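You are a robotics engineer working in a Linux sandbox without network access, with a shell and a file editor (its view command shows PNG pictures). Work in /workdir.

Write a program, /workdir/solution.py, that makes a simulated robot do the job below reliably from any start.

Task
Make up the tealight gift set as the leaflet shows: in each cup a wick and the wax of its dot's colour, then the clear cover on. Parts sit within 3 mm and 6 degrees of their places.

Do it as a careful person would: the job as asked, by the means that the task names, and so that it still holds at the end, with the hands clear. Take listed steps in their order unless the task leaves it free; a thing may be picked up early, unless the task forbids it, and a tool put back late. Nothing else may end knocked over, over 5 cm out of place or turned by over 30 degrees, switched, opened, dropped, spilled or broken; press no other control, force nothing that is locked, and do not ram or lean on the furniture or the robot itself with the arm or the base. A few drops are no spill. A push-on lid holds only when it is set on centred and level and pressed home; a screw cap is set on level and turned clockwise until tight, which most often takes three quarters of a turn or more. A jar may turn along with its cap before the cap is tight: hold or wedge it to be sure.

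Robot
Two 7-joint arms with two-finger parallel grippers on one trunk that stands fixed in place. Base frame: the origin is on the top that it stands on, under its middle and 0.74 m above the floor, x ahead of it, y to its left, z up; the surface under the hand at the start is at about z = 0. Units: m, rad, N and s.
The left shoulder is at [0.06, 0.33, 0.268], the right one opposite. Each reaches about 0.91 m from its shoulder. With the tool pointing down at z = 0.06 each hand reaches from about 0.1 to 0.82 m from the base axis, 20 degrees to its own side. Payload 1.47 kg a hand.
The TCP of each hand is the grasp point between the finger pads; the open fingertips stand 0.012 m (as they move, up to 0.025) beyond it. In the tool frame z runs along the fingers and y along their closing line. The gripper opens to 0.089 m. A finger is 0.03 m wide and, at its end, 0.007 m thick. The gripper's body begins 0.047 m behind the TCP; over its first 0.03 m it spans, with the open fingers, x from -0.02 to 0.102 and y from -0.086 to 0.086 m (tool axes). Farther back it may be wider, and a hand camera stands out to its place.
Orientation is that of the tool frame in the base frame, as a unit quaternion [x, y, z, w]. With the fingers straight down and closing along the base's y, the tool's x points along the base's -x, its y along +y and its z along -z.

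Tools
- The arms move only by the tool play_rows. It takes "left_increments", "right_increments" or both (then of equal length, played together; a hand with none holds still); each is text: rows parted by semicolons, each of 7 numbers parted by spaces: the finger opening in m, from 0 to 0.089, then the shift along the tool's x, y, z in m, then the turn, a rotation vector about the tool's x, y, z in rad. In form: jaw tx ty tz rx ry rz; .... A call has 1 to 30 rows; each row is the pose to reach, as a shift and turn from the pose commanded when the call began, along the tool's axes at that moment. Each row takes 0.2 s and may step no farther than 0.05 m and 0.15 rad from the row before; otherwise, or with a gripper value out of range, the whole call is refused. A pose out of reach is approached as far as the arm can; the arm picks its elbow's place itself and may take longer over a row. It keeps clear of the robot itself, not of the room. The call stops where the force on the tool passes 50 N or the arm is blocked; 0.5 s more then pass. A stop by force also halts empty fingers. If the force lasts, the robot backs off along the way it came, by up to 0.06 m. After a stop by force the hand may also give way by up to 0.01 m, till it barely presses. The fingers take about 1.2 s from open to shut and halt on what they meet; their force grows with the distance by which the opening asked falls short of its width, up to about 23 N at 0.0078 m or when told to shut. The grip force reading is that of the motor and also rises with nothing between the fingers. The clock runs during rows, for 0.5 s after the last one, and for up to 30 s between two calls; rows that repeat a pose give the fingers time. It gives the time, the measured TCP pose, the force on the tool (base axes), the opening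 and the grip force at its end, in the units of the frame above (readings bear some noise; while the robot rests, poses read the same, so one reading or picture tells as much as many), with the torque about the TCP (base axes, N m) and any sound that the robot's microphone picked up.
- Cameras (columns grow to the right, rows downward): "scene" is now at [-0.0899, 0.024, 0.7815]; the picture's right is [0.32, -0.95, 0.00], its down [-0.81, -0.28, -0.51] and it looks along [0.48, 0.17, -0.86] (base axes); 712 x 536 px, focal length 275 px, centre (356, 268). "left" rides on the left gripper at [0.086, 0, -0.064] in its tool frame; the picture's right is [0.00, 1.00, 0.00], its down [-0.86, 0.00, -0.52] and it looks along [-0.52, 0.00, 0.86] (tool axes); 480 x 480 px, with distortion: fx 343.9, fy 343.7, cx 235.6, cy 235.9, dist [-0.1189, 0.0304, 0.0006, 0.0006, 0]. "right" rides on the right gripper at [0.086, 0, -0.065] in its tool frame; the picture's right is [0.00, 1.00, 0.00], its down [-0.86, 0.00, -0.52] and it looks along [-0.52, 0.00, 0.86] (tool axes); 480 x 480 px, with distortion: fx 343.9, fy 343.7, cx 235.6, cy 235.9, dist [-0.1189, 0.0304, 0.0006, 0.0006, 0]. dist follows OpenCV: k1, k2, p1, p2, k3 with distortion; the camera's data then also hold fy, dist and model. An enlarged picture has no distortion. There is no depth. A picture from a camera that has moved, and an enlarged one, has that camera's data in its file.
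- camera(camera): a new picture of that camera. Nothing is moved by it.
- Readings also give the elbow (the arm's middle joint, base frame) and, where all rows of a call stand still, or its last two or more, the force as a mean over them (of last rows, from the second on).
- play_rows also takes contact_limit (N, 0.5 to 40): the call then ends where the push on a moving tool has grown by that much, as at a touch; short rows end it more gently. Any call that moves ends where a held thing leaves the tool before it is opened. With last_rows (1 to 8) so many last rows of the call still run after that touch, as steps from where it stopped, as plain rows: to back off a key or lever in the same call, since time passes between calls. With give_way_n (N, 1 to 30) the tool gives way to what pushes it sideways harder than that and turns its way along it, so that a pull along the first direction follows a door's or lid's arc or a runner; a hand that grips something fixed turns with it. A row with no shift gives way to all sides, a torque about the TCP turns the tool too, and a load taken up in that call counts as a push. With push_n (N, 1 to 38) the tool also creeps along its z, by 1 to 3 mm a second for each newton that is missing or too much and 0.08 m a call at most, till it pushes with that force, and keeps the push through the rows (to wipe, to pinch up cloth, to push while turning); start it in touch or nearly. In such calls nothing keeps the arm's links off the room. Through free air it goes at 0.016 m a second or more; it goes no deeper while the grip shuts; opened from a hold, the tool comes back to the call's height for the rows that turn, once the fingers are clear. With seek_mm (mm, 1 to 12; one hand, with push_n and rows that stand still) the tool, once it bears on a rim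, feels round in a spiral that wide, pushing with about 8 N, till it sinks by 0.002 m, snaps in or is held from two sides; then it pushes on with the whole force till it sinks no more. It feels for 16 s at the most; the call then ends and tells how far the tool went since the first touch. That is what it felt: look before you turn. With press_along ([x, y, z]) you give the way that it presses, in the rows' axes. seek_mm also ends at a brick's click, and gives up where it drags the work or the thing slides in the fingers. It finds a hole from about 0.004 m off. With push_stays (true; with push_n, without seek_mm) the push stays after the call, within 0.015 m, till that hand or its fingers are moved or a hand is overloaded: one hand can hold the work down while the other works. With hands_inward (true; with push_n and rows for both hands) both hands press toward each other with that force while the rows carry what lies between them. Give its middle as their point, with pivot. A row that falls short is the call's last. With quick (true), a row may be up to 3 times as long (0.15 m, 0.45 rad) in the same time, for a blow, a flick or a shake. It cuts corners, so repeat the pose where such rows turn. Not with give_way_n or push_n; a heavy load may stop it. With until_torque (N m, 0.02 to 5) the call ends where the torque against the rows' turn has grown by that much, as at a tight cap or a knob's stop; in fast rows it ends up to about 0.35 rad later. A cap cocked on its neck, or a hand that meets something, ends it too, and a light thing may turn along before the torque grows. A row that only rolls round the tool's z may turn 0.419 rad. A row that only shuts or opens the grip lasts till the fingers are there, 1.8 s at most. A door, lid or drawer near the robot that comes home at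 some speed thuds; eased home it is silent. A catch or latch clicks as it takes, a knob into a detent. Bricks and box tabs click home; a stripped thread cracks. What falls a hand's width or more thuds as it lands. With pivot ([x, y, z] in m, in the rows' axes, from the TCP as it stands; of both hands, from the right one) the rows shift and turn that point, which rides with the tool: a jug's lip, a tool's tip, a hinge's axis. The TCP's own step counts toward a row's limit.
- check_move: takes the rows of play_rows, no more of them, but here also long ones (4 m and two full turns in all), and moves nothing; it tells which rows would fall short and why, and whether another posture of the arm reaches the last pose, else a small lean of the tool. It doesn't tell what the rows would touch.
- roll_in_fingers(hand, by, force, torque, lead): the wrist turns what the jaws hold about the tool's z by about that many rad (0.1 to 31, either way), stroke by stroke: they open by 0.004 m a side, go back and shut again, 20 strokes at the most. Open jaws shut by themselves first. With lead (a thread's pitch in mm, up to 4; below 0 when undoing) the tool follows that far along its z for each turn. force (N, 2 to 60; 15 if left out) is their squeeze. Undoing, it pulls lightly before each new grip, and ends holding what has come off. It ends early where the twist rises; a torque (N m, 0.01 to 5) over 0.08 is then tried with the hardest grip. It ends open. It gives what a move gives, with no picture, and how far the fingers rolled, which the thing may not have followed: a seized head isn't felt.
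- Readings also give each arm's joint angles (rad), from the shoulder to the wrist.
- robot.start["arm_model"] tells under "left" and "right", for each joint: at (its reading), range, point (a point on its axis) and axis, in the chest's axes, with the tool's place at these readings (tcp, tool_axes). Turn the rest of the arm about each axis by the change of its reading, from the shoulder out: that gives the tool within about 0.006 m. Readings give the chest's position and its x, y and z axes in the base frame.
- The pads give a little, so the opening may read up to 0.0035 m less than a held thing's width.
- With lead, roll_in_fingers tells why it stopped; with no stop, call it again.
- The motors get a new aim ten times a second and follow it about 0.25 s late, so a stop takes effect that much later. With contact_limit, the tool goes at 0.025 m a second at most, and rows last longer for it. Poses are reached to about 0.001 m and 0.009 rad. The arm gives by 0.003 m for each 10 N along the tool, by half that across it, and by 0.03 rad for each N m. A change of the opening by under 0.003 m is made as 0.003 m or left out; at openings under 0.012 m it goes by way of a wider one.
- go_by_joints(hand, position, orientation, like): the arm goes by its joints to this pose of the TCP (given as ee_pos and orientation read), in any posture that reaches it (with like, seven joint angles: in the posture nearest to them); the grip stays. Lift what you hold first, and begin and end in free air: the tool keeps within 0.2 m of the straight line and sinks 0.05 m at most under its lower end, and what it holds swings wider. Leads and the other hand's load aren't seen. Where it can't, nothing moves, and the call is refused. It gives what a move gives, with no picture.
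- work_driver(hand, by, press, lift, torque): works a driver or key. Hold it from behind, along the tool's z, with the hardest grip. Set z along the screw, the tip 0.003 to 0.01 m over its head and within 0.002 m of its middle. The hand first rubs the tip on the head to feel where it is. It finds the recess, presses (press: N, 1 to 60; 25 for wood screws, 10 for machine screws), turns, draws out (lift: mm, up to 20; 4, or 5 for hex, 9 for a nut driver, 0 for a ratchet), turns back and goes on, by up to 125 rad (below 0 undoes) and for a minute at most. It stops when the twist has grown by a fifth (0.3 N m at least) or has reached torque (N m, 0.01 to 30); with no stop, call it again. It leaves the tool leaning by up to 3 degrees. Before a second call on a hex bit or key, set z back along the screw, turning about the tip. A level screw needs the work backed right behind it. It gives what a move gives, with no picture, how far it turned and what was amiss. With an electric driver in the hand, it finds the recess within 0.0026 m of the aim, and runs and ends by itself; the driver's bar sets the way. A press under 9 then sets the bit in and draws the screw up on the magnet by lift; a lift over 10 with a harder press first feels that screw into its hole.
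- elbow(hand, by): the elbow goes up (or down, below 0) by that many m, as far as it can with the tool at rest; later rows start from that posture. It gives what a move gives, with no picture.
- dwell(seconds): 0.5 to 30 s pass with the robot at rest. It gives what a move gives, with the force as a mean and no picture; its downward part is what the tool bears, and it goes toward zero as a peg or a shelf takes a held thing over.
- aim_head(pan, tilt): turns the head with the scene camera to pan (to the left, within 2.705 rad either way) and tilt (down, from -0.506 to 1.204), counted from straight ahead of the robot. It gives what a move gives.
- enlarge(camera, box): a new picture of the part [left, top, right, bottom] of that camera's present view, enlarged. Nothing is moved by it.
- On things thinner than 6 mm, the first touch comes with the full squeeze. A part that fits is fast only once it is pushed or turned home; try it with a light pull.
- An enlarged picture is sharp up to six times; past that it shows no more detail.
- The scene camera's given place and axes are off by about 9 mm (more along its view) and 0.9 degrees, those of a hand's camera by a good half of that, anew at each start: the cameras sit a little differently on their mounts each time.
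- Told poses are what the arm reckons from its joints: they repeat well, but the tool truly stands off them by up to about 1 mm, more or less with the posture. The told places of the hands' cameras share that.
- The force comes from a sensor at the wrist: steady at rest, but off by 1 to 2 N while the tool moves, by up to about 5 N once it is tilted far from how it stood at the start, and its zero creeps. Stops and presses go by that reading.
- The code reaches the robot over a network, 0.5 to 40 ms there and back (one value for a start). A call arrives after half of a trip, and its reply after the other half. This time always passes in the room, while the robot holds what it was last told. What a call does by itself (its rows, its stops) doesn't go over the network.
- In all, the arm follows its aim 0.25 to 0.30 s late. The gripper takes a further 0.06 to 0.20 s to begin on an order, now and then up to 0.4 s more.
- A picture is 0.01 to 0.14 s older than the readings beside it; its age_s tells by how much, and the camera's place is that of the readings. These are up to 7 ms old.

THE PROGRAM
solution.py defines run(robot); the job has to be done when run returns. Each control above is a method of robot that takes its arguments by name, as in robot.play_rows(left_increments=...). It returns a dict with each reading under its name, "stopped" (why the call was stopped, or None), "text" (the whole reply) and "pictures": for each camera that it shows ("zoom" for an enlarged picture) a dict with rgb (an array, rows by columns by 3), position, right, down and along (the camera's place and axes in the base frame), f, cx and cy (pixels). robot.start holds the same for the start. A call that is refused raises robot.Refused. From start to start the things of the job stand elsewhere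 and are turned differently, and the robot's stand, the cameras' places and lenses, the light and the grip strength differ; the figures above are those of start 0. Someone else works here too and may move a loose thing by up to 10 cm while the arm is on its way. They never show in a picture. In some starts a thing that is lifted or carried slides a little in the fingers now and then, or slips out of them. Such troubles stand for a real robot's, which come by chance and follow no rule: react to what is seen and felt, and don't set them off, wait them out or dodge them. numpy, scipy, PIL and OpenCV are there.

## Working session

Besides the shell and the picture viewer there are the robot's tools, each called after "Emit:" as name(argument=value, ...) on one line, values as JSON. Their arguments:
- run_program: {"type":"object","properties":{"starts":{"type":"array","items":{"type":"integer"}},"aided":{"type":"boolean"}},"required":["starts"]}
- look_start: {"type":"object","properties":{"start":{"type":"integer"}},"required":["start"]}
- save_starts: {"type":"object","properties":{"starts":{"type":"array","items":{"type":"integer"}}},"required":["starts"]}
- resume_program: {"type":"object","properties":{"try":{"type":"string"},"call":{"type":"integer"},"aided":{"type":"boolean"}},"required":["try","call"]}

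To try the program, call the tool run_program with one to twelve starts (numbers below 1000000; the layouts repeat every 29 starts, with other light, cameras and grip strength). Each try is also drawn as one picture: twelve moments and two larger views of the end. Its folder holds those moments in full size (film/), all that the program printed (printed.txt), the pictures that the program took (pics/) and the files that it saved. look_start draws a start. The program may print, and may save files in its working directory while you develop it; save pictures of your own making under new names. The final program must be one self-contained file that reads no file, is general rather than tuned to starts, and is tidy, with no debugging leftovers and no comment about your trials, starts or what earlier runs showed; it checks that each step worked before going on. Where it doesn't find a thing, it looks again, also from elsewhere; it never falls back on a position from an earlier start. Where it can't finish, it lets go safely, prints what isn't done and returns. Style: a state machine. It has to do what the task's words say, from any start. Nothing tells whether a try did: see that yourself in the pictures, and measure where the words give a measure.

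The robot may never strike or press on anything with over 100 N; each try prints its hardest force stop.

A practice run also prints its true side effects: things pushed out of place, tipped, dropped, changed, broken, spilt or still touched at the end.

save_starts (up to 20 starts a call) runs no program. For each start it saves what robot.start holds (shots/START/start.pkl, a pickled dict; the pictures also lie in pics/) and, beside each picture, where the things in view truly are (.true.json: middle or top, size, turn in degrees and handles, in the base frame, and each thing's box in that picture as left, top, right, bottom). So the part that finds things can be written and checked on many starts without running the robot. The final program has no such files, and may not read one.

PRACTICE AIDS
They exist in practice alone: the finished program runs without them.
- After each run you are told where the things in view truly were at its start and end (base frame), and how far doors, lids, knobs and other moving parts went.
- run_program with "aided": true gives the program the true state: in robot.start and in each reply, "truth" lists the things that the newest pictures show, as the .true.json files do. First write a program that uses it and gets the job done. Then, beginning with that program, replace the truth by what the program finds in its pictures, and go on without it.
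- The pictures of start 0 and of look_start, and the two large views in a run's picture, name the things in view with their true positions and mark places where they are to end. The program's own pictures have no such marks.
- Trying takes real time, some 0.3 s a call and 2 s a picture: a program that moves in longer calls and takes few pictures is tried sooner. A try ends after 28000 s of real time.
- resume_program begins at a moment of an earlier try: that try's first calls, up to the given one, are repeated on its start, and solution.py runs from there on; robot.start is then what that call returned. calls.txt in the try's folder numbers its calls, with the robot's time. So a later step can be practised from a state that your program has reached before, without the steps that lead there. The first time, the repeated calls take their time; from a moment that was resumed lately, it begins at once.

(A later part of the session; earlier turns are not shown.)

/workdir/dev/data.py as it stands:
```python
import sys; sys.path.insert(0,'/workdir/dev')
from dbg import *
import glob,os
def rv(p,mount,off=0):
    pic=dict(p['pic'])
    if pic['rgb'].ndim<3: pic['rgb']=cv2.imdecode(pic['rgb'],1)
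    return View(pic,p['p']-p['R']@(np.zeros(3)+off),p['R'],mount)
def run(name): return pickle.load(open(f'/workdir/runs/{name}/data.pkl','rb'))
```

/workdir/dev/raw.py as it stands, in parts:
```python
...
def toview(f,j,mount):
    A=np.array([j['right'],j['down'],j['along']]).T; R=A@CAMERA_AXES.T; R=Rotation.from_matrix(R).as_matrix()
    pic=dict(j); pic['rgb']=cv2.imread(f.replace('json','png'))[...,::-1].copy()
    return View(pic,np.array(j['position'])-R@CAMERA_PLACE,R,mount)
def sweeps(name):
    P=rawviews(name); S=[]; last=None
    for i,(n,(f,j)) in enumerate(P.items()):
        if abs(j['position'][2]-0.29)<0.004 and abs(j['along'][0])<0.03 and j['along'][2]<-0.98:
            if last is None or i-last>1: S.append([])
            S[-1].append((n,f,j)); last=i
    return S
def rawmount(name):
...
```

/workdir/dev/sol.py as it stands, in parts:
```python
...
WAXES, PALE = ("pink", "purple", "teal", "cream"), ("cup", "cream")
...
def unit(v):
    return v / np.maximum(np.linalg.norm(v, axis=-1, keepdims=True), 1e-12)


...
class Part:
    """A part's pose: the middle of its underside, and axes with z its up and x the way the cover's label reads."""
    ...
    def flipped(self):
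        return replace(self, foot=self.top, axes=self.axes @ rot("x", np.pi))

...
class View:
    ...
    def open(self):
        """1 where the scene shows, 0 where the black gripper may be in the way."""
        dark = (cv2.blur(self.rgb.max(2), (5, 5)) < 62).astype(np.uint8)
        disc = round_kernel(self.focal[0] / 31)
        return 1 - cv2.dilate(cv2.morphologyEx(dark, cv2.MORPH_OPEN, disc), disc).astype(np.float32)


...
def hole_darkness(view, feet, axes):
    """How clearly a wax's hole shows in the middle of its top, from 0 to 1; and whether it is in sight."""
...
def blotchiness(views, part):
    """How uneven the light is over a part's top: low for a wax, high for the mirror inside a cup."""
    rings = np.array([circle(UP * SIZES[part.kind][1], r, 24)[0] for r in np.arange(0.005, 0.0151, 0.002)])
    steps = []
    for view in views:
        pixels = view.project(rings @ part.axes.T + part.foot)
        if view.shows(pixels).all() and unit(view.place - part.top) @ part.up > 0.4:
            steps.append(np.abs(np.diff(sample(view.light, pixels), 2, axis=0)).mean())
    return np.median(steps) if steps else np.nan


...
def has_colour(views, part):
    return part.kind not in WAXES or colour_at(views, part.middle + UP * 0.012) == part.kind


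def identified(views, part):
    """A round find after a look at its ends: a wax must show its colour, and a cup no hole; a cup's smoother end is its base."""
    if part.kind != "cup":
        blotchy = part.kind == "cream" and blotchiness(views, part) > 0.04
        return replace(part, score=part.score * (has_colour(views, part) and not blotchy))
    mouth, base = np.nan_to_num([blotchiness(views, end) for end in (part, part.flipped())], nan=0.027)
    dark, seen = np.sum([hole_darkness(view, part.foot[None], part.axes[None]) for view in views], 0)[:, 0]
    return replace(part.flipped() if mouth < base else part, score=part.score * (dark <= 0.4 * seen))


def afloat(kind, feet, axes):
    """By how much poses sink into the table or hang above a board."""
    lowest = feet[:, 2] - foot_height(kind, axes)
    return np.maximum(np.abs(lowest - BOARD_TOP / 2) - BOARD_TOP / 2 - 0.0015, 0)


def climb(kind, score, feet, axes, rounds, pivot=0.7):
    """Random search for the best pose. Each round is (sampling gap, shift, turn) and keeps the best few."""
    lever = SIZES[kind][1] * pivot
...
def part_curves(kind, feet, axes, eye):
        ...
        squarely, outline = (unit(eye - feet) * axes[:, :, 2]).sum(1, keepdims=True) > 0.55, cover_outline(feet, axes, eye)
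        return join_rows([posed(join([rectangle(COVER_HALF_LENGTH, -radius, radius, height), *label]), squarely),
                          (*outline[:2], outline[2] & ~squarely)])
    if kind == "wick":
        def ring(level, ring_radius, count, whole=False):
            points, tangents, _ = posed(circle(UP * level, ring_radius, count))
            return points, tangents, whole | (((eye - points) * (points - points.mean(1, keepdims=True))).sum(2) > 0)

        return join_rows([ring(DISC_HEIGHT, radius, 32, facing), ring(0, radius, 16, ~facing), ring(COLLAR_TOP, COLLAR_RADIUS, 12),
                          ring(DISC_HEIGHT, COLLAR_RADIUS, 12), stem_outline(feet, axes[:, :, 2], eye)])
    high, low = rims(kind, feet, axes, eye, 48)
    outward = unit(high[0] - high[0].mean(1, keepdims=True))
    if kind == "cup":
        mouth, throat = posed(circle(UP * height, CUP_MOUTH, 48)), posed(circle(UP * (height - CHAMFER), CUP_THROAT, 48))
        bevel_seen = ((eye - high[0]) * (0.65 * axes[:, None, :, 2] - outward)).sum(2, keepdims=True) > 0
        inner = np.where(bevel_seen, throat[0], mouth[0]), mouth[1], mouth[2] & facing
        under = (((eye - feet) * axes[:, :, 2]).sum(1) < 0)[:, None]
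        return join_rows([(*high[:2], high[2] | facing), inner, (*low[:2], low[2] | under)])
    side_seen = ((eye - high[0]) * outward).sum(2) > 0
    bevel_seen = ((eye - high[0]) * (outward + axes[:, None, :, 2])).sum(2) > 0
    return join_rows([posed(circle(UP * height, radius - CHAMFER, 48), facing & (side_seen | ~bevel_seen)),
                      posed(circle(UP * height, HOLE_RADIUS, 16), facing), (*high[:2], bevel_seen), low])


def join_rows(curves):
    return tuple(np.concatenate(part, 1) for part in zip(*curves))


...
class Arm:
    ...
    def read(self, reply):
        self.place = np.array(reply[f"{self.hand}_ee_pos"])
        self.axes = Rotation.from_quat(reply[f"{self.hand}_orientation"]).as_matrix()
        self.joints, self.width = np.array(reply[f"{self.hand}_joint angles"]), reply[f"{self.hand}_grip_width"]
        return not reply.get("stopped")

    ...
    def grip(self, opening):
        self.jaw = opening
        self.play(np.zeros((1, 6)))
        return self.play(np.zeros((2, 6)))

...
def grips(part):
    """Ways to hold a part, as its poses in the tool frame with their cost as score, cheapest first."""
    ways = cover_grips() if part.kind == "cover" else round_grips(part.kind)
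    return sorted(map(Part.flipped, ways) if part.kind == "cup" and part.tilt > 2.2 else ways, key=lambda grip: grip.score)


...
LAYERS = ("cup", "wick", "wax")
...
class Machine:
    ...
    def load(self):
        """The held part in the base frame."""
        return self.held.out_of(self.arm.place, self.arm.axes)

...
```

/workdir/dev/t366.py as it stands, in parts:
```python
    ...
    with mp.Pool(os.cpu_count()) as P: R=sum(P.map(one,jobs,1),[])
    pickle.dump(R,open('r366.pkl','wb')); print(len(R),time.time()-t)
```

View /workdir/dev/m1.png

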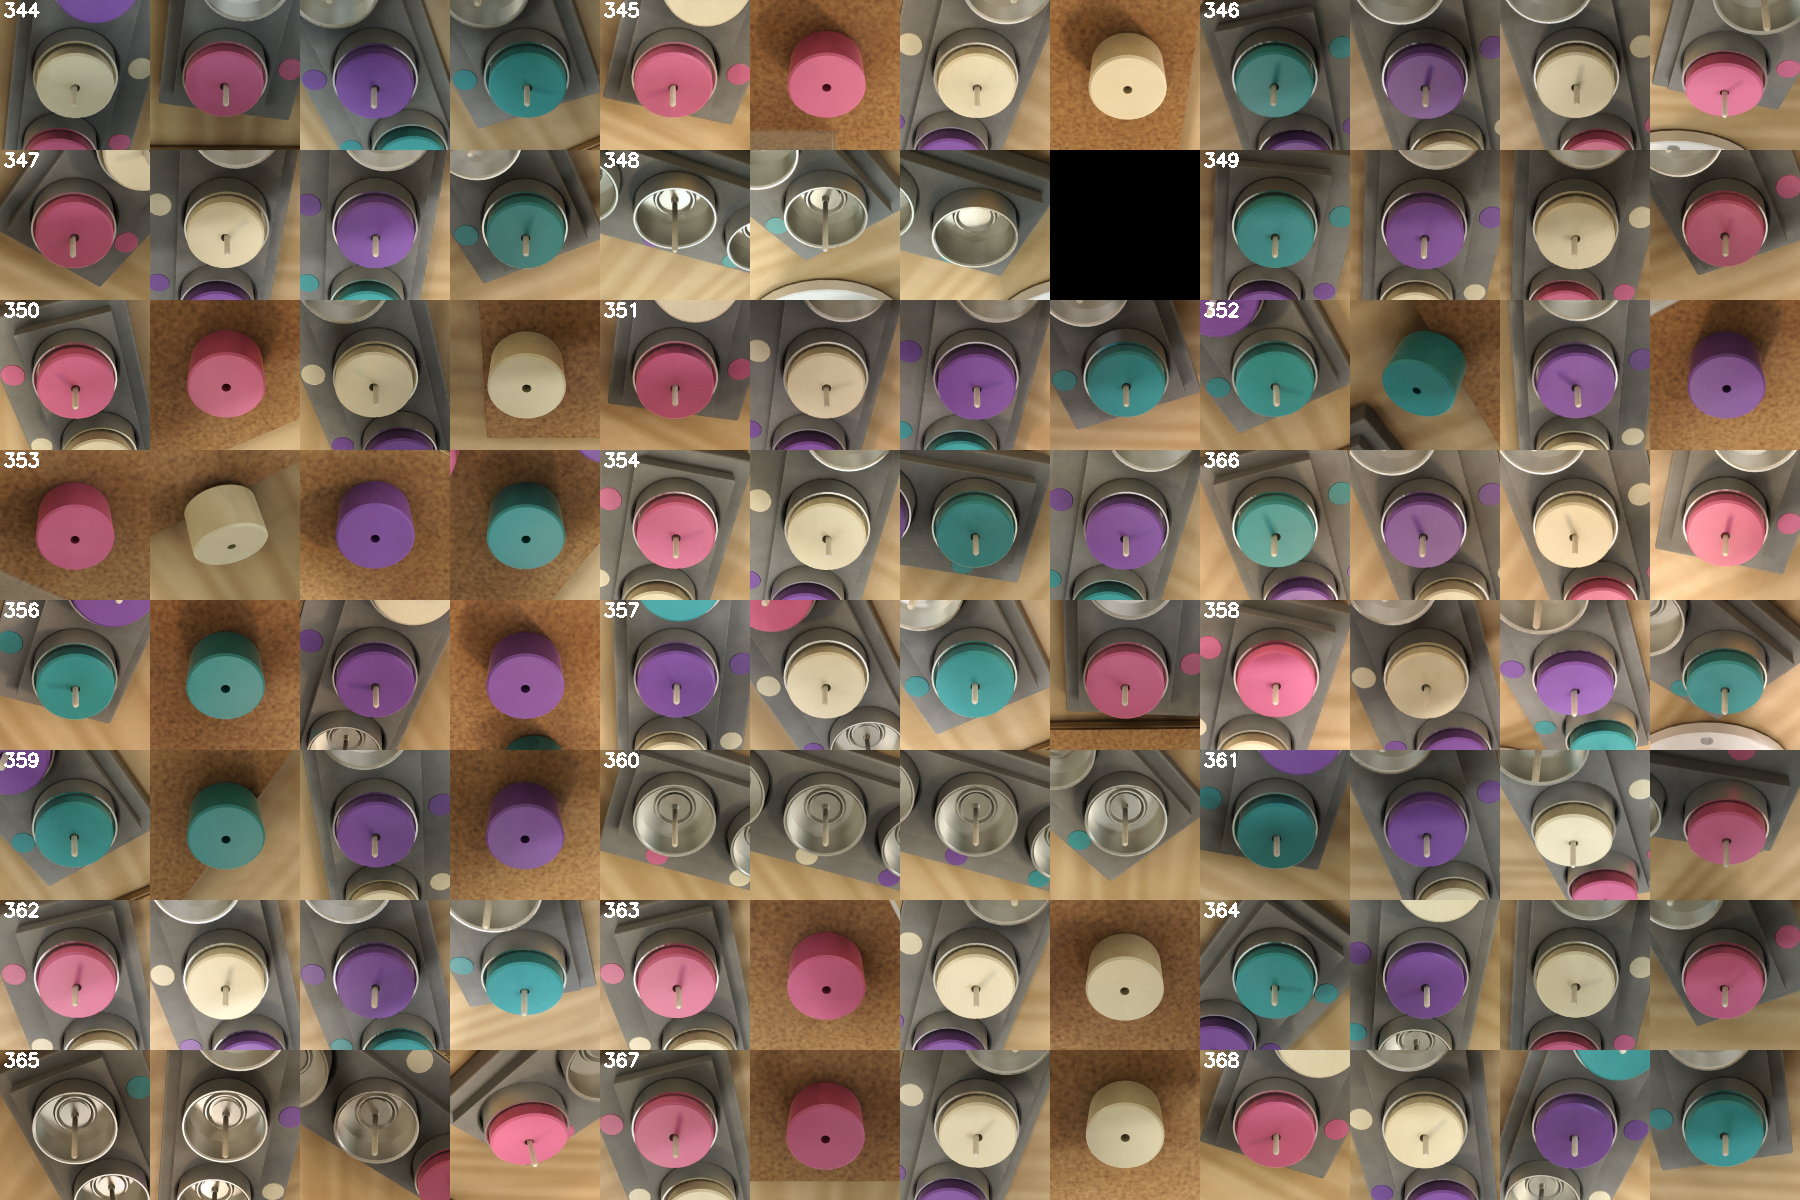

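```bash
cd /workdir/dev; for i in $(seq 100); do [ -f r366.pkl ] && break; sleep 1; done; cat t366.txt; cat > t367.py <<'E'
from raw import *
R=pickle.load(open('r366.pkl','rb'))
ims=[]
for name,k,p,b,dark,prof,im in R:
    if not prof: 
        print(name,k,p.kind,round(p.score,2),'tilt',round(p.tilt,2),'unseen'); continue
    outer=np.median([np.abs(np.diff(L[8:12],2,axis=0)).mean() for L in prof])
    spread=np.median([np.std(L[8:11]) for L in prof])
    groove=np.median([np.median(np.minimum(L[3],L[9])-L[4:9].min(0)) for L in prof])
    if b>0.025 or p.score<0.6:
        print(name[-3:],k,p.kind,'sc %.2f tilt %.2f blot %.3f dark %.2f outer %.3f spread %.3f groove %.3f'%(p.score,p.tilt,b,dark,outer,spread,groove))
        im=im.copy(); cv2.putText(im,'%.2f'%p.score,(2,12),0,0.45,(255,255,255),1); ims.append(im)
for kind in WAXES:
    B=[b for name,k,p,b,dark,prof,im in R if p.kind==kind and p.score>0.8 and k==0 and dark>0.3]; print(kind,len(B),np.round(np.sort(B)[-4:],3))
while len(ims)%16: ims.append(0*ims[0])
cv2.imwrite('m.png',np.vstack([np.hstack(ims[i:i+16]) for i in range(0,len(ims),16)])[...,::-1])
print(np.round(R[[r[2].kind for r in R].index('cream')][5][0].mean(1),2))
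E
python3 t367.py | sort -k5 -n -r | head -70
```

```text
233 194.8546290397644
[4.81 5.01 5.14 5.16 5.15 5.12 5.06 5.08 5.18 5.23 5.23 5.21]
365 2 cream sc 1.04 tilt 0.04 blot 0.192 dark 1.00 outer 0.030 spread 0.065 groove 0.063
365 5 cream sc 0.95 tilt 0.03 blot 0.185 dark 0.98 outer 0.041 spread 0.076 groove 0.104
365 4 cream sc 0.92 tilt 0.00 blot 0.196 dark 0.88 outer 0.039 spread 0.061 groove 0.098
360 0 cream sc 0.77 tilt 0.50 blot 0.094 dark 0.38 outer 0.075 spread 0.218 groove -0.006
350 0 cream sc 0.76 tilt 0.57 blot 0.137 dark 0.38 outer 0.145 spread 0.254 groove -0.011
348 0 cream sc 0.76 tilt 0.67 blot 0.097 dark 0.39 outer 0.070 spread 0.194 groove -0.025
356 0 cream sc 0.75 tilt 0.69 blot 0.085 dark 0.35 outer 0.064 spread 0.179 groove -0.032
367 0 cream sc 0.74 tilt 0.62 blot 0.091 dark 0.24 outer 0.066 spread 0.189 groove -0.023
360 0 cream sc 0.74 tilt 0.53 blot 0.101 dark 0.24 outer 0.077 spread 0.228 groove -0.003
344 0 cream sc 0.74 tilt 0.66 blot 0.088 dark 0.37 outer 0.053 spread 0.182 groove -0.028
349 0 cream sc 0.73 tilt 0.65 blot 0.143 dark 0.26 outer 0.102 spread 0.192 groove 0.013
347 0 cream sc 0.73 tilt 0.66 blot 0.085 dark 0.41 outer 0.092 spread 0.134 groove -0.021
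363 0 cream sc 0.72 tilt 0.57 blot 0.122 dark 0.27 outer 0.103 spread 0.234 groove -0.023
358 0 cream sc 0.72 tilt 0.62 blot 0.089 dark 0.20 outer 0.066 spread 0.166 groove -0.016
364 0 cream sc 0.70 tilt 0.65 blot 0.132 dark 0.32 outer 0.108 spread 0.202 groove 0.018
359 0 cream sc 0.70 tilt 0.59 blot 0.102 dark 0.28 outer 0.101 spread 0.270 groove -0.014
354 0 cream sc 0.70 tilt 0.65 blot 0.131 dark 0.18 outer 0.123 spread 0.262 groove -0.027
361 0 cream sc 0.69 tilt 0.58 blot 0.078 dark 0.16 outer 0.053 spread 0.197 groove -0.021
357 0 cream sc 0.69 tilt 0.64 blot 0.072 dark 0.25 outer 0.059 spread 0.131 groove -0.034
356 0 cream sc 0.69 tilt 0.62 blot 0.117 dark 0.22 outer 0.085 spread 0.222 groove -0.035
352 0 cream sc 0.69 tilt 0.49 blot 0.081 dark 0.17 outer 0.053 spread 0.225 groove -0.021
345 0 cream sc 0.69 tilt 0.57 blot 0.108 dark 0.14 outer 0.060 spread 0.186 groove -0.004
365 0 cream sc 0.68 tilt 0.70 blot 0.074 dark 0.22 outer 0.064 spread 0.129 groove -0.014
365 0 cream sc 0.68 tilt 0.58 blot 0.137 dark 0.14 outer 0.095 spread 0.265 groove 0.007
364 0 cream sc 0.68 tilt 0.66 blot 0.111 dark 0.13 outer 0.096 spread 0.238 groove -0.018
363 0 cream sc 0.68 tilt 0.42 blot 0.098 dark 0.28 outer 0.090 spread 0.175 groove -0.021
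353 0 cream sc 0.68 tilt 0.55 blot 0.099 dark 0.14 outer 0.064 spread 0.236 groove -0.027
352 0 cream sc 0.68 tilt 0.56 blot 0.089 dark 0.11 outer 0.062 spread 0.206 groove -0.005
350 0 cream sc 0.68 tilt 0.57 blot 0.124 dark 0.20 outer 0.092 spread 0.230 groove -0.004
349 0 cream sc 0.68 tilt 0.60 blot 0.095 dark 0.14 outer 0.081 spread 0.186 groove -0.022
345 0 cream sc 0.68 tilt 0.69 blot 0.096 dark 0.16 outer 0.067 spread 0.179 groove -0.005
353 0 cream sc 0.67 tilt 0.62 blot 0.063 dark 0.22 outer 0.083 spread 0.212 groove -0.015
353 0 cream sc 0.67 tilt 0.52 blot 0.082 dark 0.28 outer 0.077 spread 0.167 groove -0.016
351 0 cream sc 0.67 tilt 0.62 blot 0.108 dark 0.16 outer 0.089 spread 0.240 groove -0.036
351 0 cream sc 0.67 tilt 0.53 blot 0.100 dark 0.20 outer 0.071 spread 0.168 groove -0.006
351 0 cream sc 0.67 tilt 0.52 blot 0.101 dark 0.20 outer 0.074 spread 0.167 groove -0.008
348 0 cream sc 0.67 tilt 0.51 blot 0.058 dark 0.24 outer 0.034 spread 0.138 groove -0.028
368 0 cream sc 0.66 tilt 0.58 blot 0.070 dark 0.16 outer 0.072 spread 0.199 groove -0.005
367 0 cream sc 0.66 tilt 0.64 blot 0.070 dark 0.11 outer 0.055 spread 0.139 groove -0.015
363 0 cream sc 0.66 tilt 0.65 blot 0.100 dark 0.31 outer 0.080 spread 0.142 groove -0.012
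362 0 cream sc 0.66 tilt 0.46 blot 0.098 dark 0.09 outer 0.069 spread 0.202 groove -0.004
360 0 cream sc 0.66 tilt 0.57 blot 0.069 dark 0.12 outer 0.052 spread 0.114 groove -0.029
354 0 cream sc 0.66 tilt 0.64 blot 0.116 dark 0.30 outer 0.077 spread 0.157 groove -0.016
354 0 cream sc 0.66 tilt 0.59 blot 0.110 dark 0.22 outer 0.088 spread 0.164 groove -0.024
353 0 cream sc 0.66 tilt 0.46 blot 0.088 dark 0.25 outer 0.077 spread 0.167 groove -0.025
352 0 cream sc 0.66 tilt 0.61 blot 0.047 dark 0.21 outer 0.033 spread 0.148 groove -0.033
346 0 cream sc 0.66 tilt 0.60 blot 0.102 dark 0.15 outer 0.059 spread 0.170 groove -0.051
366 0 cream sc 0.65 tilt 0.59 blot 0.108 dark 0.05 outer 0.087 spread 0.222 groove -0.001
366 0 cream sc 0.65 tilt 0.57 blot 0.107 dark 0.12 outer 0.077 spread 0.218 groove -0.001
366 0 cream sc 0.65 tilt 0.50 blot 0.079 dark 0.15 outer 0.058 spread 0.164 groove -0.022
364 0 cream sc 0.65 tilt 0.54 blot 0.088 dark 0.13 outer 0.096 spread 0.182 groove -0.029
360 0 cream sc 0.65 tilt 0.59 blot 0.074 dark 0.18 outer 0.046 spread 0.146 groove 0.009
357 0 cream sc 0.65 tilt 0.60 blot 0.087 dark 0.21 outer 0.068 spread 0.188 groove -0.012
356 0 cream sc 0.65 tilt 0.56 blot 0.107 dark 0.25 outer 0.080 spread 0.209 groove -0.000
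356 0 cream sc 0.65 tilt 0.46 blot 0.120 dark 0.16 outer 0.080 spread 0.205 groove -0.006
352 0 cream sc 0.65 tilt 0.48 blot 0.082 dark 0.17 outer 0.050 spread 0.154 groove 0.006
350 0 cream sc 0.65 tilt 0.55 blot 0.110 dark 0.17 outer 0.084 spread 0.204 groove -0.002
344 0 cream sc 0.65 tilt 0.65 blot 0.076 dark 0.28 outer 0.050 spread 0.138 groove -0.043
344 0 cream sc 0.65 tilt 0.63 blot 0.077 dark 0.13 outer 0.049 spread 0.159 groove -0.014
368 0 cream sc 0.64 tilt 0.62 blot 0.073 dark 0.03 outer 0.047 spread 0.135 groove -0.023
367 0 cream sc 0.64 tilt 0.59 blot 0.110 dark 0.09 outer 0.077 spread 0.190 groove -0.011
365 0 cream sc 0.64 tilt 0.64 blot 0.089 dark 0.07 outer 0.070 spread 0.268 groove -0.010
363 0 cream sc 0.64 tilt 0.60 blot 0.084 dark 0.13 outer 0.058 spread 0.164 groove -0.016
349 0 cream sc 0.64 tilt 0.67 blot 0.162 dark 0.23 outer 0.111 spread 0.232 groove -0.028
346 0 cream sc 0.64 tilt 0.56 blot 0.067 dark 0.11 outer 0.048 spread 0.141 groove -0.019
366 0 cream sc 0.63 tilt 0.59 blot 0.100 dark 0.00 outer 0.071 spread 0.162 groove -0.004
359 0 cream sc 0.63 tilt 0.48 blot 0.103 dark 0.22 outer 0.065 spread 0.156 groove -0.020
358 0 cream sc 0.63 tilt 0.58 blot 0.087 dark 0.00 outer 0.066 spread 0.200 groove -0.002
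349 0 cream sc 0.63 tilt 0.69 blot 0.095 dark 0.27 outer 0.106 spread 0.179 groove -0.027
```

```bash
cd /workdir; cp -r src dev/src_bak11; python3 - <<'E'
import re
def sub(f,a,b):
    s=open(f).read(); assert s.count(a)==1,(f,a); open(f,'w').write(s.replace(a,b))
s=open('src/d_parts.py').read()
i=s.index('def identified('); j=s.index('def afloat(')
s=s[:i]+'''def identified(views, part):
    """A round find after a look at its ends: a cup shows no hole, a wax its colour, and the cream one a hole or a smooth end.

    The smoother end is a cup's base, but a wax's top, since its underside is recessed.
    """
    ends = part, part.flipped()
    uneven = np.array([blotchiness(views, end) for end in ends])
    feet, axes = np.array([end.foot for end in ends]), np.array([end.axes for end in ends])
    dark, seen = np.sum([hole_darkness(view, feet, axes) for view in views], 0)
    if part.kind == "cup":
        mouth, base = np.nan_to_num(uneven, nan=0.027)
        return replace(ends[int(mouth < base)], score=part.score * (dark[0] <= 0.4 * seen[0]))
    top, underside = np.nan_to_num(uneven, nan=0.075)
    mirrors = part.kind == "cream" and np.fmin(*uneven) > 0.04 and dark.sum() <= 0.6 * seen.sum()
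    return replace(ends[int(top > underside)], score=part.score * (has_colour(views, part) and not mirrors))


'''+s[j:]
open('src/d_parts.py','w').write(s)
sub('src/d_parts.py','''low for a wax, high for the mirror inside a cup."""''','''low for a wax, high for its recessed underside or the mirror inside a cup."""''')
sub('src/e_edges.py','''    outward = unit(high[0] - high[0].mean(1, keepdims=True))
''','''    outward = unit(high[0] - high[0].mean(1, keepdims=True))
    under = (((eye - feet) * axes[:, :, 2]).sum(1) < 0)[:, None]
''')
sub('src/e_edges.py','''        under = (((eye - feet) * axes[:, :, 2]).sum(1) < 0)[:, None]
        return join_rows([(*high''','''        return join_rows([(*high''')
sub('src/e_edges.py','''facing), (*high[:2], bevel_seen), low])''','''facing),
                      (*high[:2], bevel_seen | high[2] & under), (*low[:2], low[2] | under)])''')
sub('src/l_plan.py','''    return sorted(map(Part.flipped, ways) if part.kind == "cup" and part.tilt > 2.2 else ways, key=lambda grip: grip.score)''',
'''    upside_down = part.kind in ("cup", *WAXES) and part.tilt > 2.2
    return sorted(map(Part.flipped, ways) if upside_down else ways, key=lambda grip: grip.score)''')
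E
python3 dev/build.py; diff dev/sol.py dev/clean_v3.py | head -80; cat dev/build.py; grep -n "MOST_RELAYS" src/*.py
for r in 038 039; do for d in runs/${r}_start*; do echo $(basename $d) $(wc -l < $d/calls.txt) $(stat -c %y $d/pics/000_left.png | cut -c12-19) $(stat -c %y $d/film.png | cut -c12-19); done; done; sed -n '440,500p' runs/039_start365/calls.txt | tr '\n' ';'
```

```text
607c607
<     """How uneven the light is over a part's top: low for a wax, high for its recessed underside or the mirror inside a cup."""
---
>     """How uneven the light is over a part's top: low for a wax, high for the mirror inside a cup."""
629,642c629,635
<     """A round find after a look at its ends: a cup shows no hole, a wax its colour, and the cream one a hole or a smooth end.
< 
<     The smoother end is a cup's base, but a wax's top, since its underside is recessed.
<     """
<     ends = part, part.flipped()
<     uneven = np.array([blotchiness(views, end) for end in ends])
<     feet, axes = np.array([end.foot for end in ends]), np.array([end.axes for end in ends])
<     dark, seen = np.sum([hole_darkness(view, feet, axes) for view in views], 0)
<     if part.kind == "cup":
<         mouth, base = np.nan_to_num(uneven, nan=0.027)
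<         return replace(ends[int(mouth < base)], score=part.score * (dark[0] <= 0.4 * seen[0]))
<     top, underside = np.nan_to_num(uneven, nan=0.075)
<     mirrors = part.kind == "cream" and np.fmin(*uneven) > 0.04 and dark.sum() <= 0.6 * seen.sum()
<     return replace(ends[int(top > underside)], score=part.score * (has_colour(views, part) and not mirrors))
---
>     """A round find after a look at its ends: a wax must show its colour, and a cup no hole; a cup's smoother end is its base."""
>     if part.kind != "cup":
>         blotchy = part.kind == "cream" and blotchiness(views, part) > 0.04
>         return replace(part, score=part.score * (has_colour(views, part) and not blotchy))
>     mouth, base = np.nan_to_num([blotchiness(views, end) for end in (part, part.flipped())], nan=0.027)
>     dark, seen = np.sum([hole_darkness(view, part.foot[None], part.axes[None]) for view in views], 0)[:, 0]
>     return replace(part.flipped() if mouth < base else part, score=part.score * (dark <= 0.4 * seen))
754d746
<     under = (((eye - feet) * axes[:, :, 2]).sum(1) < 0)[:, None]
758a751
>         under = (((eye - feet) * axes[:, :, 2]).sum(1) < 0)[:, None]
763,764c756
<                       posed(circle(UP * height, HOLE_RADIUS, 16), facing),
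<                       (*high[:2], bevel_seen | high[2] & under), (*low[:2], low[2] | under)])
---
>                       posed(circle(UP * height, HOLE_RADIUS, 16), facing), (*high[:2], bevel_seen), low])
1541,1542c1533
<     upside_down = part.kind in ("cup", *WAXES) and part.tilt > 2.2
<     return sorted(map(Part.flipped, ways) if upside_down else ways, key=lambda grip: grip.score)
---
>     return sorted(map(Part.flipped, ways) if part.kind == "cup" and part.tilt > 2.2 else ways, key=lambda grip: grip.score)
1925d1915
<             self.note("twisted", self.arm.joints)
1930d1919
<             self.note("no route", self.arm.place, goal.place)
1979d1967
<         self.note("held", self.held, held)
2016d2003
<                 self.note("close look", guess, found)
2057d2043
<             self.note("examined", step, share, part, part and (part.middle - seat.middle) * 1000)
2096d2081
<         self.note("holder", holder, share)
2115d2099
<         self.note("calibrated", holder, self.mount, share, colours)
2156d2139
<         self.note("on holder", sorted(guesses, key=lambda part: -part.score)[:4])
2177d2159
<         self.note("located", found)
2188d2169
<         self.note("pick", pose.place, pose.axes[:, 2], pose.cost, part.into(pose.place, pose.axes))
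2193d2173
<         self.note("shift", shift, likeness)
2201d2180
<             self.note("sunk", arm.place - pose.place - shift)
2216d2194
<         self.note("drag", pose.place, pose.axes, pose.cost, way)
2223d2200
<         self.note("pressed", arm.place - pose.place)
2226d2202
<         self.note("dragged", arm.place - pose.place)
2238d2213
<         self.note("holder", holder, share)
2263d2237
<         self.note("inserted", arm.place - place, aim - place)
2275d2248
<                     self.note("sought", easing, arm.place - place)
2292d2264
<         self.note("set down", pose.place, pose.axes[:, 2], pose.cost, self.held.out_of(pose.place, pose.axes))
2296d2267
import glob,sys,re
parts=sorted(glob.glob('/workdir/src/[a-y]_*.py'))
txt=''.join(open(p).read() for p in parts)
open('/workdir/dev/sol.py','w').write(txt)
if sys.argv[1:]==['-']:
    txt=re.sub(r'(?m)^ *self\.note\(.*\)\n','',txt).replace('\n    def note(self, *args):\n        pass\n','')
    assert 'note(' not in txt; compile(txt,'s','exec')
    open('/workdir/solution.py','w').write(txt)
elif len(sys.argv)>1:
    open('/workdir/solution.py','w').write(txt+''.join(open(p).read() for p in sys.argv[1:]))
src/m_machine.py:11:MOST_SETBACKS, MOST_RELAYS = 12, 6
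src/m_machine.py:564:        require(self.relays[self.step] <= MOST_RELAYS, "the part can't be taken so that it goes on its seat", self.finish)
038_start344 700 00:00:00 00:00:00
038_start345 586 00:00:00 00:00:00
038_start346 607 00:00:00 00:00:00
038_start347 729 00:00:00 00:00:00
038_start348 763 00:00:00 00:00:00
038_start349 912 00:00:00 00:00:00
038_start350 862 00:00:00 00:00:00
038_start351 607 00:00:00 00:00:00
038_start352 637 00:00:00 00:00:00
038_start353 665 00:00:00 00:00:00
038_start354 739 00:00:00 00:00:00
038_start366 687 00:00:00 00:00:00
039_start356 653 00:00:00 00:00:00
039_start357 599 00:00:00 00:00:00
039_start358 984 00:00:00 00:00:00
039_start359 853 00:00:00 00:00:00
039_start360 618 00:00:00 00:00:00
039_start361 1216 00:00:00 00:00:00
039_start362 711 00:00:00 00:00:00
039_start363 598 00:00:00 00:00:00
039_start364 1149 00:00:00 00:00:00
039_start365 1454 00:00:00 00:00:00
039_start367 594 00:00:00 00:00:00
039_start368 825 00:00:00 00:00:00
440 648.0 s play_rows;441 648.9 s play_rows;442 649.9 s play_rows;443 651.0 s play_rows;444 653.8 s play_rows;445 654.9 s dwell;446 654.9 s camera;447 654.9 s enlarge;448 656.1 s play_rows;449 659.0 s play_rows;450 660.0 s play_rows;451 661.5 s play_rows;452 662.4 s play_rows;453 663.3 s play_rows;454 664.5 s play_rows;455 665.6 s play_rows;456 667.3 s play_rows;457 668.2 s play_rows;458 669.2 s dwell;459 669.2 s camera;460 669.3 s enlarge;461 673.1 s play_rows;462 674.1 s dwell;463 674.1 s camera;464 674.2 s enlarge;465 677.3 s play_rows;466 678.3 s dwell;467 678.3 s camera;468 678.3 s enlarge;469 682.3 s play_rows;470 683.3 s dwell;471 683.3 s camera;472 683.3 s enlarge;473 690.0 s play_rows;474 691.0 s play_rows;475 693.1 s play_rows;476 694.1 s dwell;477 694.1 s camera;478 695.1 s play_rows;479 697.2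 s play_rows;480 698.9 s play_rows;481 699.8 s play_rows;482 700.7 s play_rows;483 701.8 s play_rows;484 707.3 s play_rows;485 708.3 s dwell;486 708.3 s camera;487 708.4 s enlarge;488 709.9 s play_rows;489 711.4 s play_rows;490 712.3 s play_rows;491 714.1 s play_rows;492 715.4 s play_rows;493 717.7 s play_rows;494 718.6 s play_rows;495 719.5 s play_rows;496 720.7 s play_rows;497 722.0 s play_rows;498 723.6 s play_rows;499 724.5 s play_rows;500 725.5 s dwell;
```

```bash
cd /workdir/dev; cat > t368.py <<'E'
from raw import *
import multiprocessing as mp, collections
cv2.setNumThreads(1)
R=pickle.load(open('r366.pkl','rb'))
G=collections.defaultdict(list)
for r in R: G[r[0],r[1]].append(r)
def one(key):
    name,k=key; S=sweeps(name); mount=rawmount(name)[0]; V=[toview(f,j,mount) for n,f,j in S[k]]
    out=[]
    for r in G[key]:
        q=identified(V,r[2])
        if q.score>0: out.append((name[-3:],k,q.kind,round(q.score,2),round(q.tilt,2),round(float(r[3]),3)))
    return out
if __name__=='__main__':
    with mp.Pool(2) as P:
        for o in P.map(one,list(G),1): print(o[0][:2],[x[2:] for x in o])
E
OMP_NUM_THREADS=1 OPENBLAS_NUM_THREADS=1 timeout 100 python3 t368.py | sed 's/np.float64//g'
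```

```text
('365', 2) [('pink', (0.43), (0.47), 0.036), ('purple', (0.99), (0.03), 0.012), ('teal', (1.0), (0.03), 0.014), ('cream', (1.04), (3.1), 0.192)]
('365', 4) [('pink', (0.57), (0.26), 0.025), ('purple', (0.99), (0.01), 0.008), ('teal', (0.97), (0.03), 0.01), ('cream', (0.92), (3.14), 0.196), ('cream', (0.36), (1.87), nan), ('cream', (0.42), (1.67), nan)]
('365', 5) [('pink', (0.49), (0.32), 0.019), ('purple', (0.98), (0.01), 0.009), ('teal', (0.98), (0.02), 0.009), ('cream', (0.95), (3.11), 0.185)]
('344', 0) [('pink', (0.95), (0.09), 0.006), ('purple', (0.97), (0.45), 0.007), ('teal', (0.95), (0.05), 0.008), ('cream', (0.95), (0.03), 0.004), ('cream', (0.38), (1.89), nan), ('cream', (0.44), (1.69), nan)]
('345', 0) [('pink', (0.95), (0.07), 0.014), ('purple', (0.93), (0.02), 0.014), ('teal', (0.96), (0.02), 0.014), ('cream', (0.97), (0.03), 0.008)]
('346', 0) [('pink', (1.0), (0.02), 0.01), ('purple', (0.97), (0.03), 0.013), ('teal', (0.95), (0.04), 0.012), ('cream', (0.99), (0.02), 0.008), ('cream', (0.33), (1.19), nan), ('cream', (0.48), (1.65), nan)]
('347', 0) [('pink', (1.0), (0.01), 0.004), ('purple', (0.98), (0.02), 0.005), ('teal', (0.97), (0.05), 0.006), ('cream', (0.89), (0.02), 0.003), ('cream', (0.32), (1.11), nan)]
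('348', 0) [('pink', (0.99), (0.03), 0.013), ('purple', (0.97), (0.08), 0.016), ('teal', (0.95), (0.0), 0.013), ('cream', (0.92), (0.1), 0.009), ('cream', (0.42), (1.67), nan), ('cream', (0.3), (1.53), nan)]
('349', 0) [('pink', (0.98), (0.03), 0.012), ('purple', (1.0), (0.45), 0.017), ('teal', (0.96), (0.05), 0.017), ('cream', (1.02), (0.02), 0.011)]
('350', 0) [('pink', (1.01), (0.04), 0.012), ('purple', (0.99), (0.06), 0.013), ('teal', (0.94), (0.29), 0.016), ('cream', (0.93), (0.04), 0.008), ('cream', (0.33), (1.18), nan)]
('351', 0) [('pink', (0.99), (0.03), 0.011), ('purple', (0.96), (0.06), 0.012), ('teal', (0.96), (0.06), 0.013), ('cream', (0.91), (0.04), 0.007)]
('352', 0) [('pink', (0.99), (0.01), 0.013), ('purple', (0.96), (0.04), 0.015), ('teal', (0.93), (0.39), 0.02), ('cream', (0.89), (0.18), 0.012), ('cream', (0.36), (1.16), nan)]
('353', 0) [('pink', (1.0), (0.01), 0.006), ('purple', (0.93), (0.07), 0.006), ('teal', (0.95), (0.05), 0.006), ('cream', (0.95), (0.48), 0.004)]
('354', 0) [('pink', (1.0), (0.04), 0.012), ('purple', (1.01), (0.39), 0.016), ('teal', (0.94), (0.02), 0.014), ('cream', (0.98), (0.06), 0.008), ('cream', (0.33), (1.21), nan)]
('366', 0) [('pink', (1.01), (0.01), 0.011), ('purple', (0.98), (0.01), 0.009), ('teal', (0.94), (0.06), 0.012), ('cream', (0.93), (0.04), 0.006), ('cream', (0.37), (1.32), nan), ('cream', (0.32), (1.16), nan)]
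('356', 0) [('pink', (1.01), (0.01), 0.011), ('purple', (0.99), (0.02), 0.012), ('teal', (0.97), (0.05), 0.013), ('cream', (0.94), (0.06), 0.006), ('cream', (0.32), (1.17), nan)]
('357', 0) [('pink', (1.0), (0.32), 0.01), ('purple', (1.02), (0.38), 0.013), ('teal', (0.96), (0.08), 0.011), ('cream', (0.96), (0.03), 0.006)]
('358', 0) [('pink', (0.99), (0.04), 0.006), ('purple', (0.92), (0.11), 0.007), ('teal', (0.93), (0.06), 0.006), ('cream', (0.92), (0.02), 0.003), ('cream', (0.39), (1.59), 0.025)]
('359', 0) [('pink', (0.97), (0.42), 0.015), ('purple', (0.94), (0.07), 0.017), ('teal', (0.94), (0.02), 0.017), ('cream', (0.84), (0.38), 0.011), ('cream', (0.32), (1.13), nan), ('cream', (0.31), (1.59), nan)]
('360', 0) [('pink', (1.0), (0.04), 0.005), ('purple', (0.99), (0.49), 0.007), ('teal', (0.94), (0.04), 0.005), ('cream', (0.96), (0.06), 0.003), ('cream', (0.33), (1.24), nan)]
('361', 0) [('pink', (0.97), (0.38), 0.005), ('purple', (0.99), (0.48), 0.006), ('teal', (0.95), (0.03), 0.008), ('cream', (0.93), (0.01), 0.004), ('cream', (0.33), (1.61), 0.037)]
('362', 0) [('pink', (1.0), (0.01), 0.011), ('purple', (0.96), (0.03), 0.013), ('teal', (0.89), (0.02), 0.014), ('cream', (0.97), (0.05), 0.009)]
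('363', 0) [('pink', (1.01), (0.05), 0.014), ('purple', (0.97), (0.12), 0.011), ('teal', (0.95), (0.26), 0.014), ('cream', (0.94), (0.02), 0.01), ('cream', (0.37), (1.72), 0.091)]
('364', 0) [('pink', (1.02), (0.01), 0.007), ('purple', (1.0), (0.02), 0.008), ('teal', (0.97), (0.06), 0.008), ('cream', (0.97), (0.04), 0.004), ('cream', (0.31), (1.18), nan)]
('365', 0) [('pink', (1.01), (0.02), 0.009), ('purple', (0.99), (0.01), 0.009), ('teal', (0.95), (0.05), 0.014), ('cream', (0.97), (0.05), 0.006), ('cream', (0.32), (1.08), nan), ('cream', (0.36), (1.79), nan)]
('367', 0) [('pink', (1.0), (0.01), 0.005), ('purple', (0.97), (0.03), 0.006), ('teal', (0.95), (0.28), 0.006), ('cream', (0.96), (0.05), 0.004)]
('368', 0) [('pink', (1.0), (0.03), 0.005), ('purple', (0.98), (0.06), 0.006), ('teal', (0.95), (0.04), 0.005), ('cream', (0.93), (0.05), 0.002)]
```

```bash
cd /workdir/dev; cat > flip.py <<'E'


import time
np.set_printoptions(precision=3, suppress=True, linewidth=200)
class Test(Machine):
    t0 = time.time(); lie = {"teal": True, "cream": True}
    def note(self, what, *a):
        if what in ("located", "shift", "set down", "examined", "inserted"):
            print(round(time.time() - self.t0), self.step, what, [(x.kind, x.middle, round(x.tilt, 2), round(float(x.score), 2)) if isinstance(x, Part) else x for x in a], flush=True)
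        if time.time() - self.t0 > 600: raise KeyboardInterrupt
    def take_stock(self):
        if len(self.steps) == 13:
            self.steps = [(layer, self.colours.index(c)) for c in ("teal", "cream") for layer in LAYERS]
        return super().take_stock()
    def examine(self, pocket):
        if any(s[1] == pocket for s in self.steps): super().examine(pocket)
    def closely(self, guess):
        found, views = super().closely(guess)
        if found.kind in WAXES:
            print("   ends", found.kind, round(found.tilt, 2), [round(float(blotchiness(views, e)), 3) for e in (found, found.flipped())], flush=True)
        return found, views
    def locate(self):
        r = super().locate(); k = self.part.kind
        if self.lie.get(k):
            if self.part.tilt > 2.2:
                self.lie[k] = False; self.relays.clear(); print("== now upside down; honest from here", flush=True)
            else:
                self.scene.loose.remove(self.part); self.part = self.part.flipped(); self.scene.loose.append(self.part)
        return r
    def carry(self):
        return self.set_down if self.lie.get(self.held.kind) else super().carry()

def run(robot):
    robot.start["arm_model"] = robot.start.get("arm_model") or MODEL
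    try: Test(robot).run()
    except KeyboardInterrupt: print("CAP")
E
ls ../shots | tr '\n' ' '; grep -n 'start\[' sol.py; sed -n '/^class Arm/,/def easy_joints/p' sol.py; sed -n '/^class Kinematics/,/def forward/p' sol.py; head -3 ../runs/039_start357/calls.txt
```

```text
0 1 10 11 12 13 14 15 16 17 18 19 2 20 21 22 23 24 25 26 27 28 3 4 5 6 7 8 9 1243:        model = start["arm_model"][hand]
1244:        chest = np.array(start["chest axes"]).T
1245:        points = np.array(model["point"] + [model["tcp"]]) @ chest.T + start["chest position"]
class Arm:
    """One arm's readings and elementary moves. A move returns whether it ran to its end."""

    def __init__(self, robot, hand):
        self.robot, self.hand, self.model = robot, hand, Kinematics(robot.start, hand)
        self.read(robot.start)
        self.jaw = min(self.width, WIDE_OPEN)

    def read(self, reply):
        self.place = np.array(reply[f"{self.hand}_ee_pos"])
        self.axes = Rotation.from_quat(reply[f"{self.hand}_orientation"]).as_matrix()
        self.joints, self.width = np.array(reply[f"{self.hand}_joint angles"]), reply[f"{self.hand}_grip_width"]
        return not reply.get("stopped")

    def easy_joints(self):
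class Kinematics:
    """Closed-form model of a 7-joint arm with a ball shoulder, from the robot's own description."""

    def __init__(self, start, hand):
        model = start["arm_model"][hand]
        chest = np.array(start["chest axes"]).T
        points = np.array(model["point"] + [model["tcp"]]) @ chest.T + start["chest position"]
        axes = np.array(model["axis"]) @ chest.T
        for i, angle in enumerate(model["at"]):
            back = turn(-angle * unit(axes[i]))
            points[i + 1:] = (points[i + 1:] - points[i]) @ back.T + points[i]
            axes[i + 1:] = axes[i + 1:] @ back.T
        self.shoulder = points[1]
        self.upper, self.fore, self.hand = np.diff(points[[1, 3, 5, 7]], axis=0) * [1, 0, 1]
        self.signs = np.sign(axes[:, 1] + axes[:, 2])
        self.limits = np.array(model["range"])

    def forward(self, joints):
1 1.2 s elbow
2 2.9 s play_rows
3 4.7 s go_by_joints
```

Emit:
save_starts(starts=[357])

```text
shots/357: start.pkl, pics/000_scene.true.json, pics/000_right.true.json, pics/000_left.true.json
```

```bash
cd /workdir/dev; python3 - <<'E'
import pickle,json,numpy as np
s=pickle.load(open('/workdir/shots/357/start.pkl','rb'))
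M=json.loads(json.dumps({k:s[k] for k in('arm_model','chest axes','chest position')},default=lambda a:np.asarray(a).tolist()))
t=open('flip.py').read().replace('''    robot.start["arm_model"] = robot.start.get("arm_model") or MODEL\n''',f'''    for k, v in {M!r}.items(): robot.start[k] = v\n''')
open('flip.py','w').write(t)
E
python3 build.py /workdir/dev/flip.py; python3 -m py_compile ../solution.py && echo ok
```

```text
ok
```

Emit:
resume_program(try="039_start357", call=1)

```text
start 357: the program ran to its end; ended at 665 s after 457 calls; force stops 0; side effects: none; picture: runs/041_start357/film.png
truly, at the start (base frame, m): tealight holder middle [0.297, 0.11, 0.012], turned -93.0 degrees; deep metal cup middle [0.385, 0.208, 0.01], turned -96.0 degrees; pressed wax blank middle [0.322, -0.035, 0.017], turned -50.0 degrees; deep metal cup middle [0.263, 0.262, 0.019], turned 68.0 degrees; pressed wax blank middle [0.26, -0.203, 0.021], turned 87.0 degrees; deep metal cup middle [0.434, 0.364, 0.019], turned -179.0 degrees; waxed wick middle [0.391, 0.427, 0.028], turned -29.0 degrees; pressed wax blank middle [0.431, -0.042, 0.018], turned -87.0 degrees; deep metal cup middle [0.391, 0.299, 0.019], turned 155.0 degrees; waxed wick middle [0.427, 0.433, 0.028], turned 91.0 degrees; pressed wax blank middle [0.244, -0.076, 0.021], turned 105.0 degrees; clear cover middle [0.406, -0.21, 0.032], turned 2.0 degrees; wax board middle [0.337, -0.167, 0.005], turned -93.0 degrees; gift set leaflet middle [0.594, 0.114, 0.133], turned -97.0 degrees; folded teal t-shirt middle [0.379, -0.479, 0.029], turned -89.0 degrees; folded teal t-shirt middle [0.396, -0.474, 0.009], turned -91.0 degrees
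truly, at the end (base frame, m): tealight holder middle [0.297, 0.11, 0.012], turned -93.0 degrees; deep metal cup middle [0.385, 0.208, 0.01], turned -96.0 degrees; pressed wax blank middle [0.322, -0.035, 0.017], turned -50.0 degrees; deep metal cup middle [0.263, 0.262, 0.019], turned 68.0 degrees; pressed wax blank middle [0.26, -0.203, 0.021], turned 87.0 degrees; deep metal cup middle [0.434, 0.364, 0.019], turned -179.0 degrees; waxed wick middle [0.298, 0.034, 0.038], turned -24.0 degrees; pressed wax blank middle [0.431, -0.042, 0.018], turned -87.0 degrees; deep metal cup middle [0.297, 0.034, 0.026], turned 154.0 degrees; pressed wax blank middle [0.356, -0.124, 0.027], turned 152.0 degrees; clear cover middle [0.406, -0.211, 0.032], turned 2.0 degrees; teal t-shirt middle [0.323, 0.634, 0.05], its own corners (two of the hem, then the upper outer ends) [[0.422, 0.591, 0.006], [0.39, 0.61, 0.005], [0.42, 0.674, 0.035], [0.42, 0.659, 0.008]], the middle of its top edge [0.264, 0.656, 0.082], 12% lying open; washing basket middle [0.32, 0.64, 0.043], turned -90.0 degrees; cup board middle [0.325, 0.345, 0.005], turned -90.0 degrees
.379, -0.222,  0.571])]
   ends teal 1.58 [nan, nan]
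the wax at the teal dot: no such part is in sight
353 ('wax', 3) examined [('wax', 1), np.float64(0.842560553633218), None, None]
354 ('wax', 3) examined [('wick', 1), np.float64(0.842560553633218), None, None]
356 ('wax', 3) examined [('cup', 1), np.float64(0.842560553633218), None, None]
366 ('wax', 3) examined [('wax', 3), np.float64(0.7959183673469388), None, None]
366 ('wax', 3) examined [('wick', 3), np.float64(0.7959183673469388), ('wick', array([0.298, 0.034, 0.038]), np.float64(0.01), 0.72), array([0.479, 0.238, 0.011])]
367 ('wax', 3) examined [('cup', 3), np.float64(0.7959183673469388), ('cup', array([0.297, 0.034, 0.026]), np.float64(0.02), 0.86), array([-0.411, -0.331,  0.475])]
   ends teal 0.35 [0.025, nan]
405 ('wax', 3) located [('teal', array([ 0.357, -0.124,  0.026]), np.float64(0.35), 0.55)]
the wax at the teal dot: the part is not where it was
440 ('wax', 3) examined [('wax', 1), np.float64(0.8347676419965576), None, None]
441 ('wax', 3) examined [('wick', 1), np.float64(0.8347676419965576), None, None]
443 ('wax', 3) examined [('cup', 1), np.float64(0.8347676419965576), None, None]
451 ('wax', 3) examined [('wax', 3), np.float64(0.7517084282460137), None, None]
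452 ('wax', 3) examined [('wick', 3), np.float64(0.7517084282460137), ('wick', array([0.298, 0.034, 0.038]), np.float64(0.01), 0.68), array([ 0.615,  0.129, -0.287])]
453 ('wax', 3) examined [('cup', 3), np.float64(0.7517084282460137), ('cup', array([0.297, 0.034, 0.026]), np.float64(0.01), 0.81), array([-0.061, -0.226,  0.568])]
   ends teal 0.39 [0.021, nan]
484 ('wax', 3) located [('teal', array([ 0.356, -0.123,  0.027]), np.float64(0.39), 0.56)]
the wax at the teal dot: the part is not where it was
519 ('wax', 3) examined [('wax', 1), np.float64(0.8414839797639123), None, None]
520 ('wax', 3) examined [('wick', 1), np.float64(0.8414839797639123), None, None]
522 ('wax', 3) examined [('cup', 1), np.float64(0.8414839797639123), None, None]
531 ('wax', 3) examined [('wax', 3), np.float64(0.8268839103869654), None, None]
532 ('wax', 3) examined [('wick', 3), np.float64(0.8268839103869654), ('wick', array([0.298, 0.034, 0.038]), np.float64(0.01), 0.73), array([0.56 , 0.379, 0.027])]
532 ('wax', 3) examined [('cup', 3), np.float64(0.8268839103869654), ('cup', array([0.297, 0.034, 0.026]), np.float64(0.02), 0.85), array([-0.36 , -0.273,  0.464])]
   ends teal 1.61 [nan, nan]
the wax at the teal dot: no such part is in sight
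CAP
```

```bash
cd /workdir; cp dev/clean_v3.py solution.py; grep -v examined runs/041_start357/printed.txt | sed 's/np.float64//g; s/array//g' | cut -c1-210 | head -60; cd dev; python3 - <<'E'
import glob,re,cv2,numpy as np
F=sorted(glob.glob('/workdir/runs/041_start357/pics/*_zoom.png'),key=lambda f:int(re.findall(r'(\d+)_zoom',f)[0]))
out=[]
for f in F[-48:]:
    im=cv2.resize(cv2.imread(f),(180,180),interpolation=cv2.INTER_AREA); cv2.putText(im,re.findall(r'(\d+)_zoom',f)[0],(5,20),0,0.6,(255,255,255),2); out.append(im)
while len(out)%10: out.append(0*out[0])
cv2.imwrite('m.png',np.vstack([np.hstack(out[i:i+10]) for i in range(0,len(out),10)]))
E
```

```text
97 ('cup', 3) located [('cup', ([0.391, 0.3  , 0.018]), (0.0), 1.06)]
102 ('cup', 3) shift [([-0., -0.,  0.]), (0.7168734170277526)]
121 ('cup', 3) inserted [([ 0.   , -0.   ,  0.001]), ([0., 0., 0.])]
141 ('wick', 3) located [('wick', ([0.391, 0.427, 0.028]), (0.0), 0.84)]
151 ('wick', 3) shift [([-0.   ,  0.001,  0.   ]), (0.8069664264108906)]
168 ('wick', 3) inserted [([-0.,  0., -0.]), ([0., 0., 0.])]
   ends teal 0.0 [0.017, nan]
187 ('wax', 3) located [('teal', ([ 0.244, -0.076,  0.021]), (0.0), 0.96)]
196 ('wax', 3) shift [([-0.,  0.,  0.]), (0.8411224440756446)]
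202 ('wax', 3) set down [([ 0.344, -0.143,  0.039]), ([ 0.412,  0.714, -0.566]), (5.116302666492718), ('teal', ([ 0.358, -0.12 ,  0.027]), (1.57), 0.96)]
   ends teal 1.59 [nan, nan]
225 ('wax', 3) located [('teal', ([ 0.356, -0.124,  0.027]), (1.59), 0.58)]
the wax at the teal dot: the part is not where it was
   ends teal 1.58 [nan, nan]
the wax at the teal dot: no such part is in sight
   ends teal 0.35 [0.025, nan]
405 ('wax', 3) located [('teal', ([ 0.357, -0.124,  0.026]), (0.35), 0.55)]
the wax at the teal dot: the part is not where it was
   ends teal 0.39 [0.021, nan]
484 ('wax', 3) located [('teal', ([ 0.356, -0.123,  0.027]), (0.39), 0.56)]
the wax at the teal dot: the part is not where it was
   ends teal 1.61 [nan, nan]
the wax at the teal dot: no such part is in sight
CAP
```

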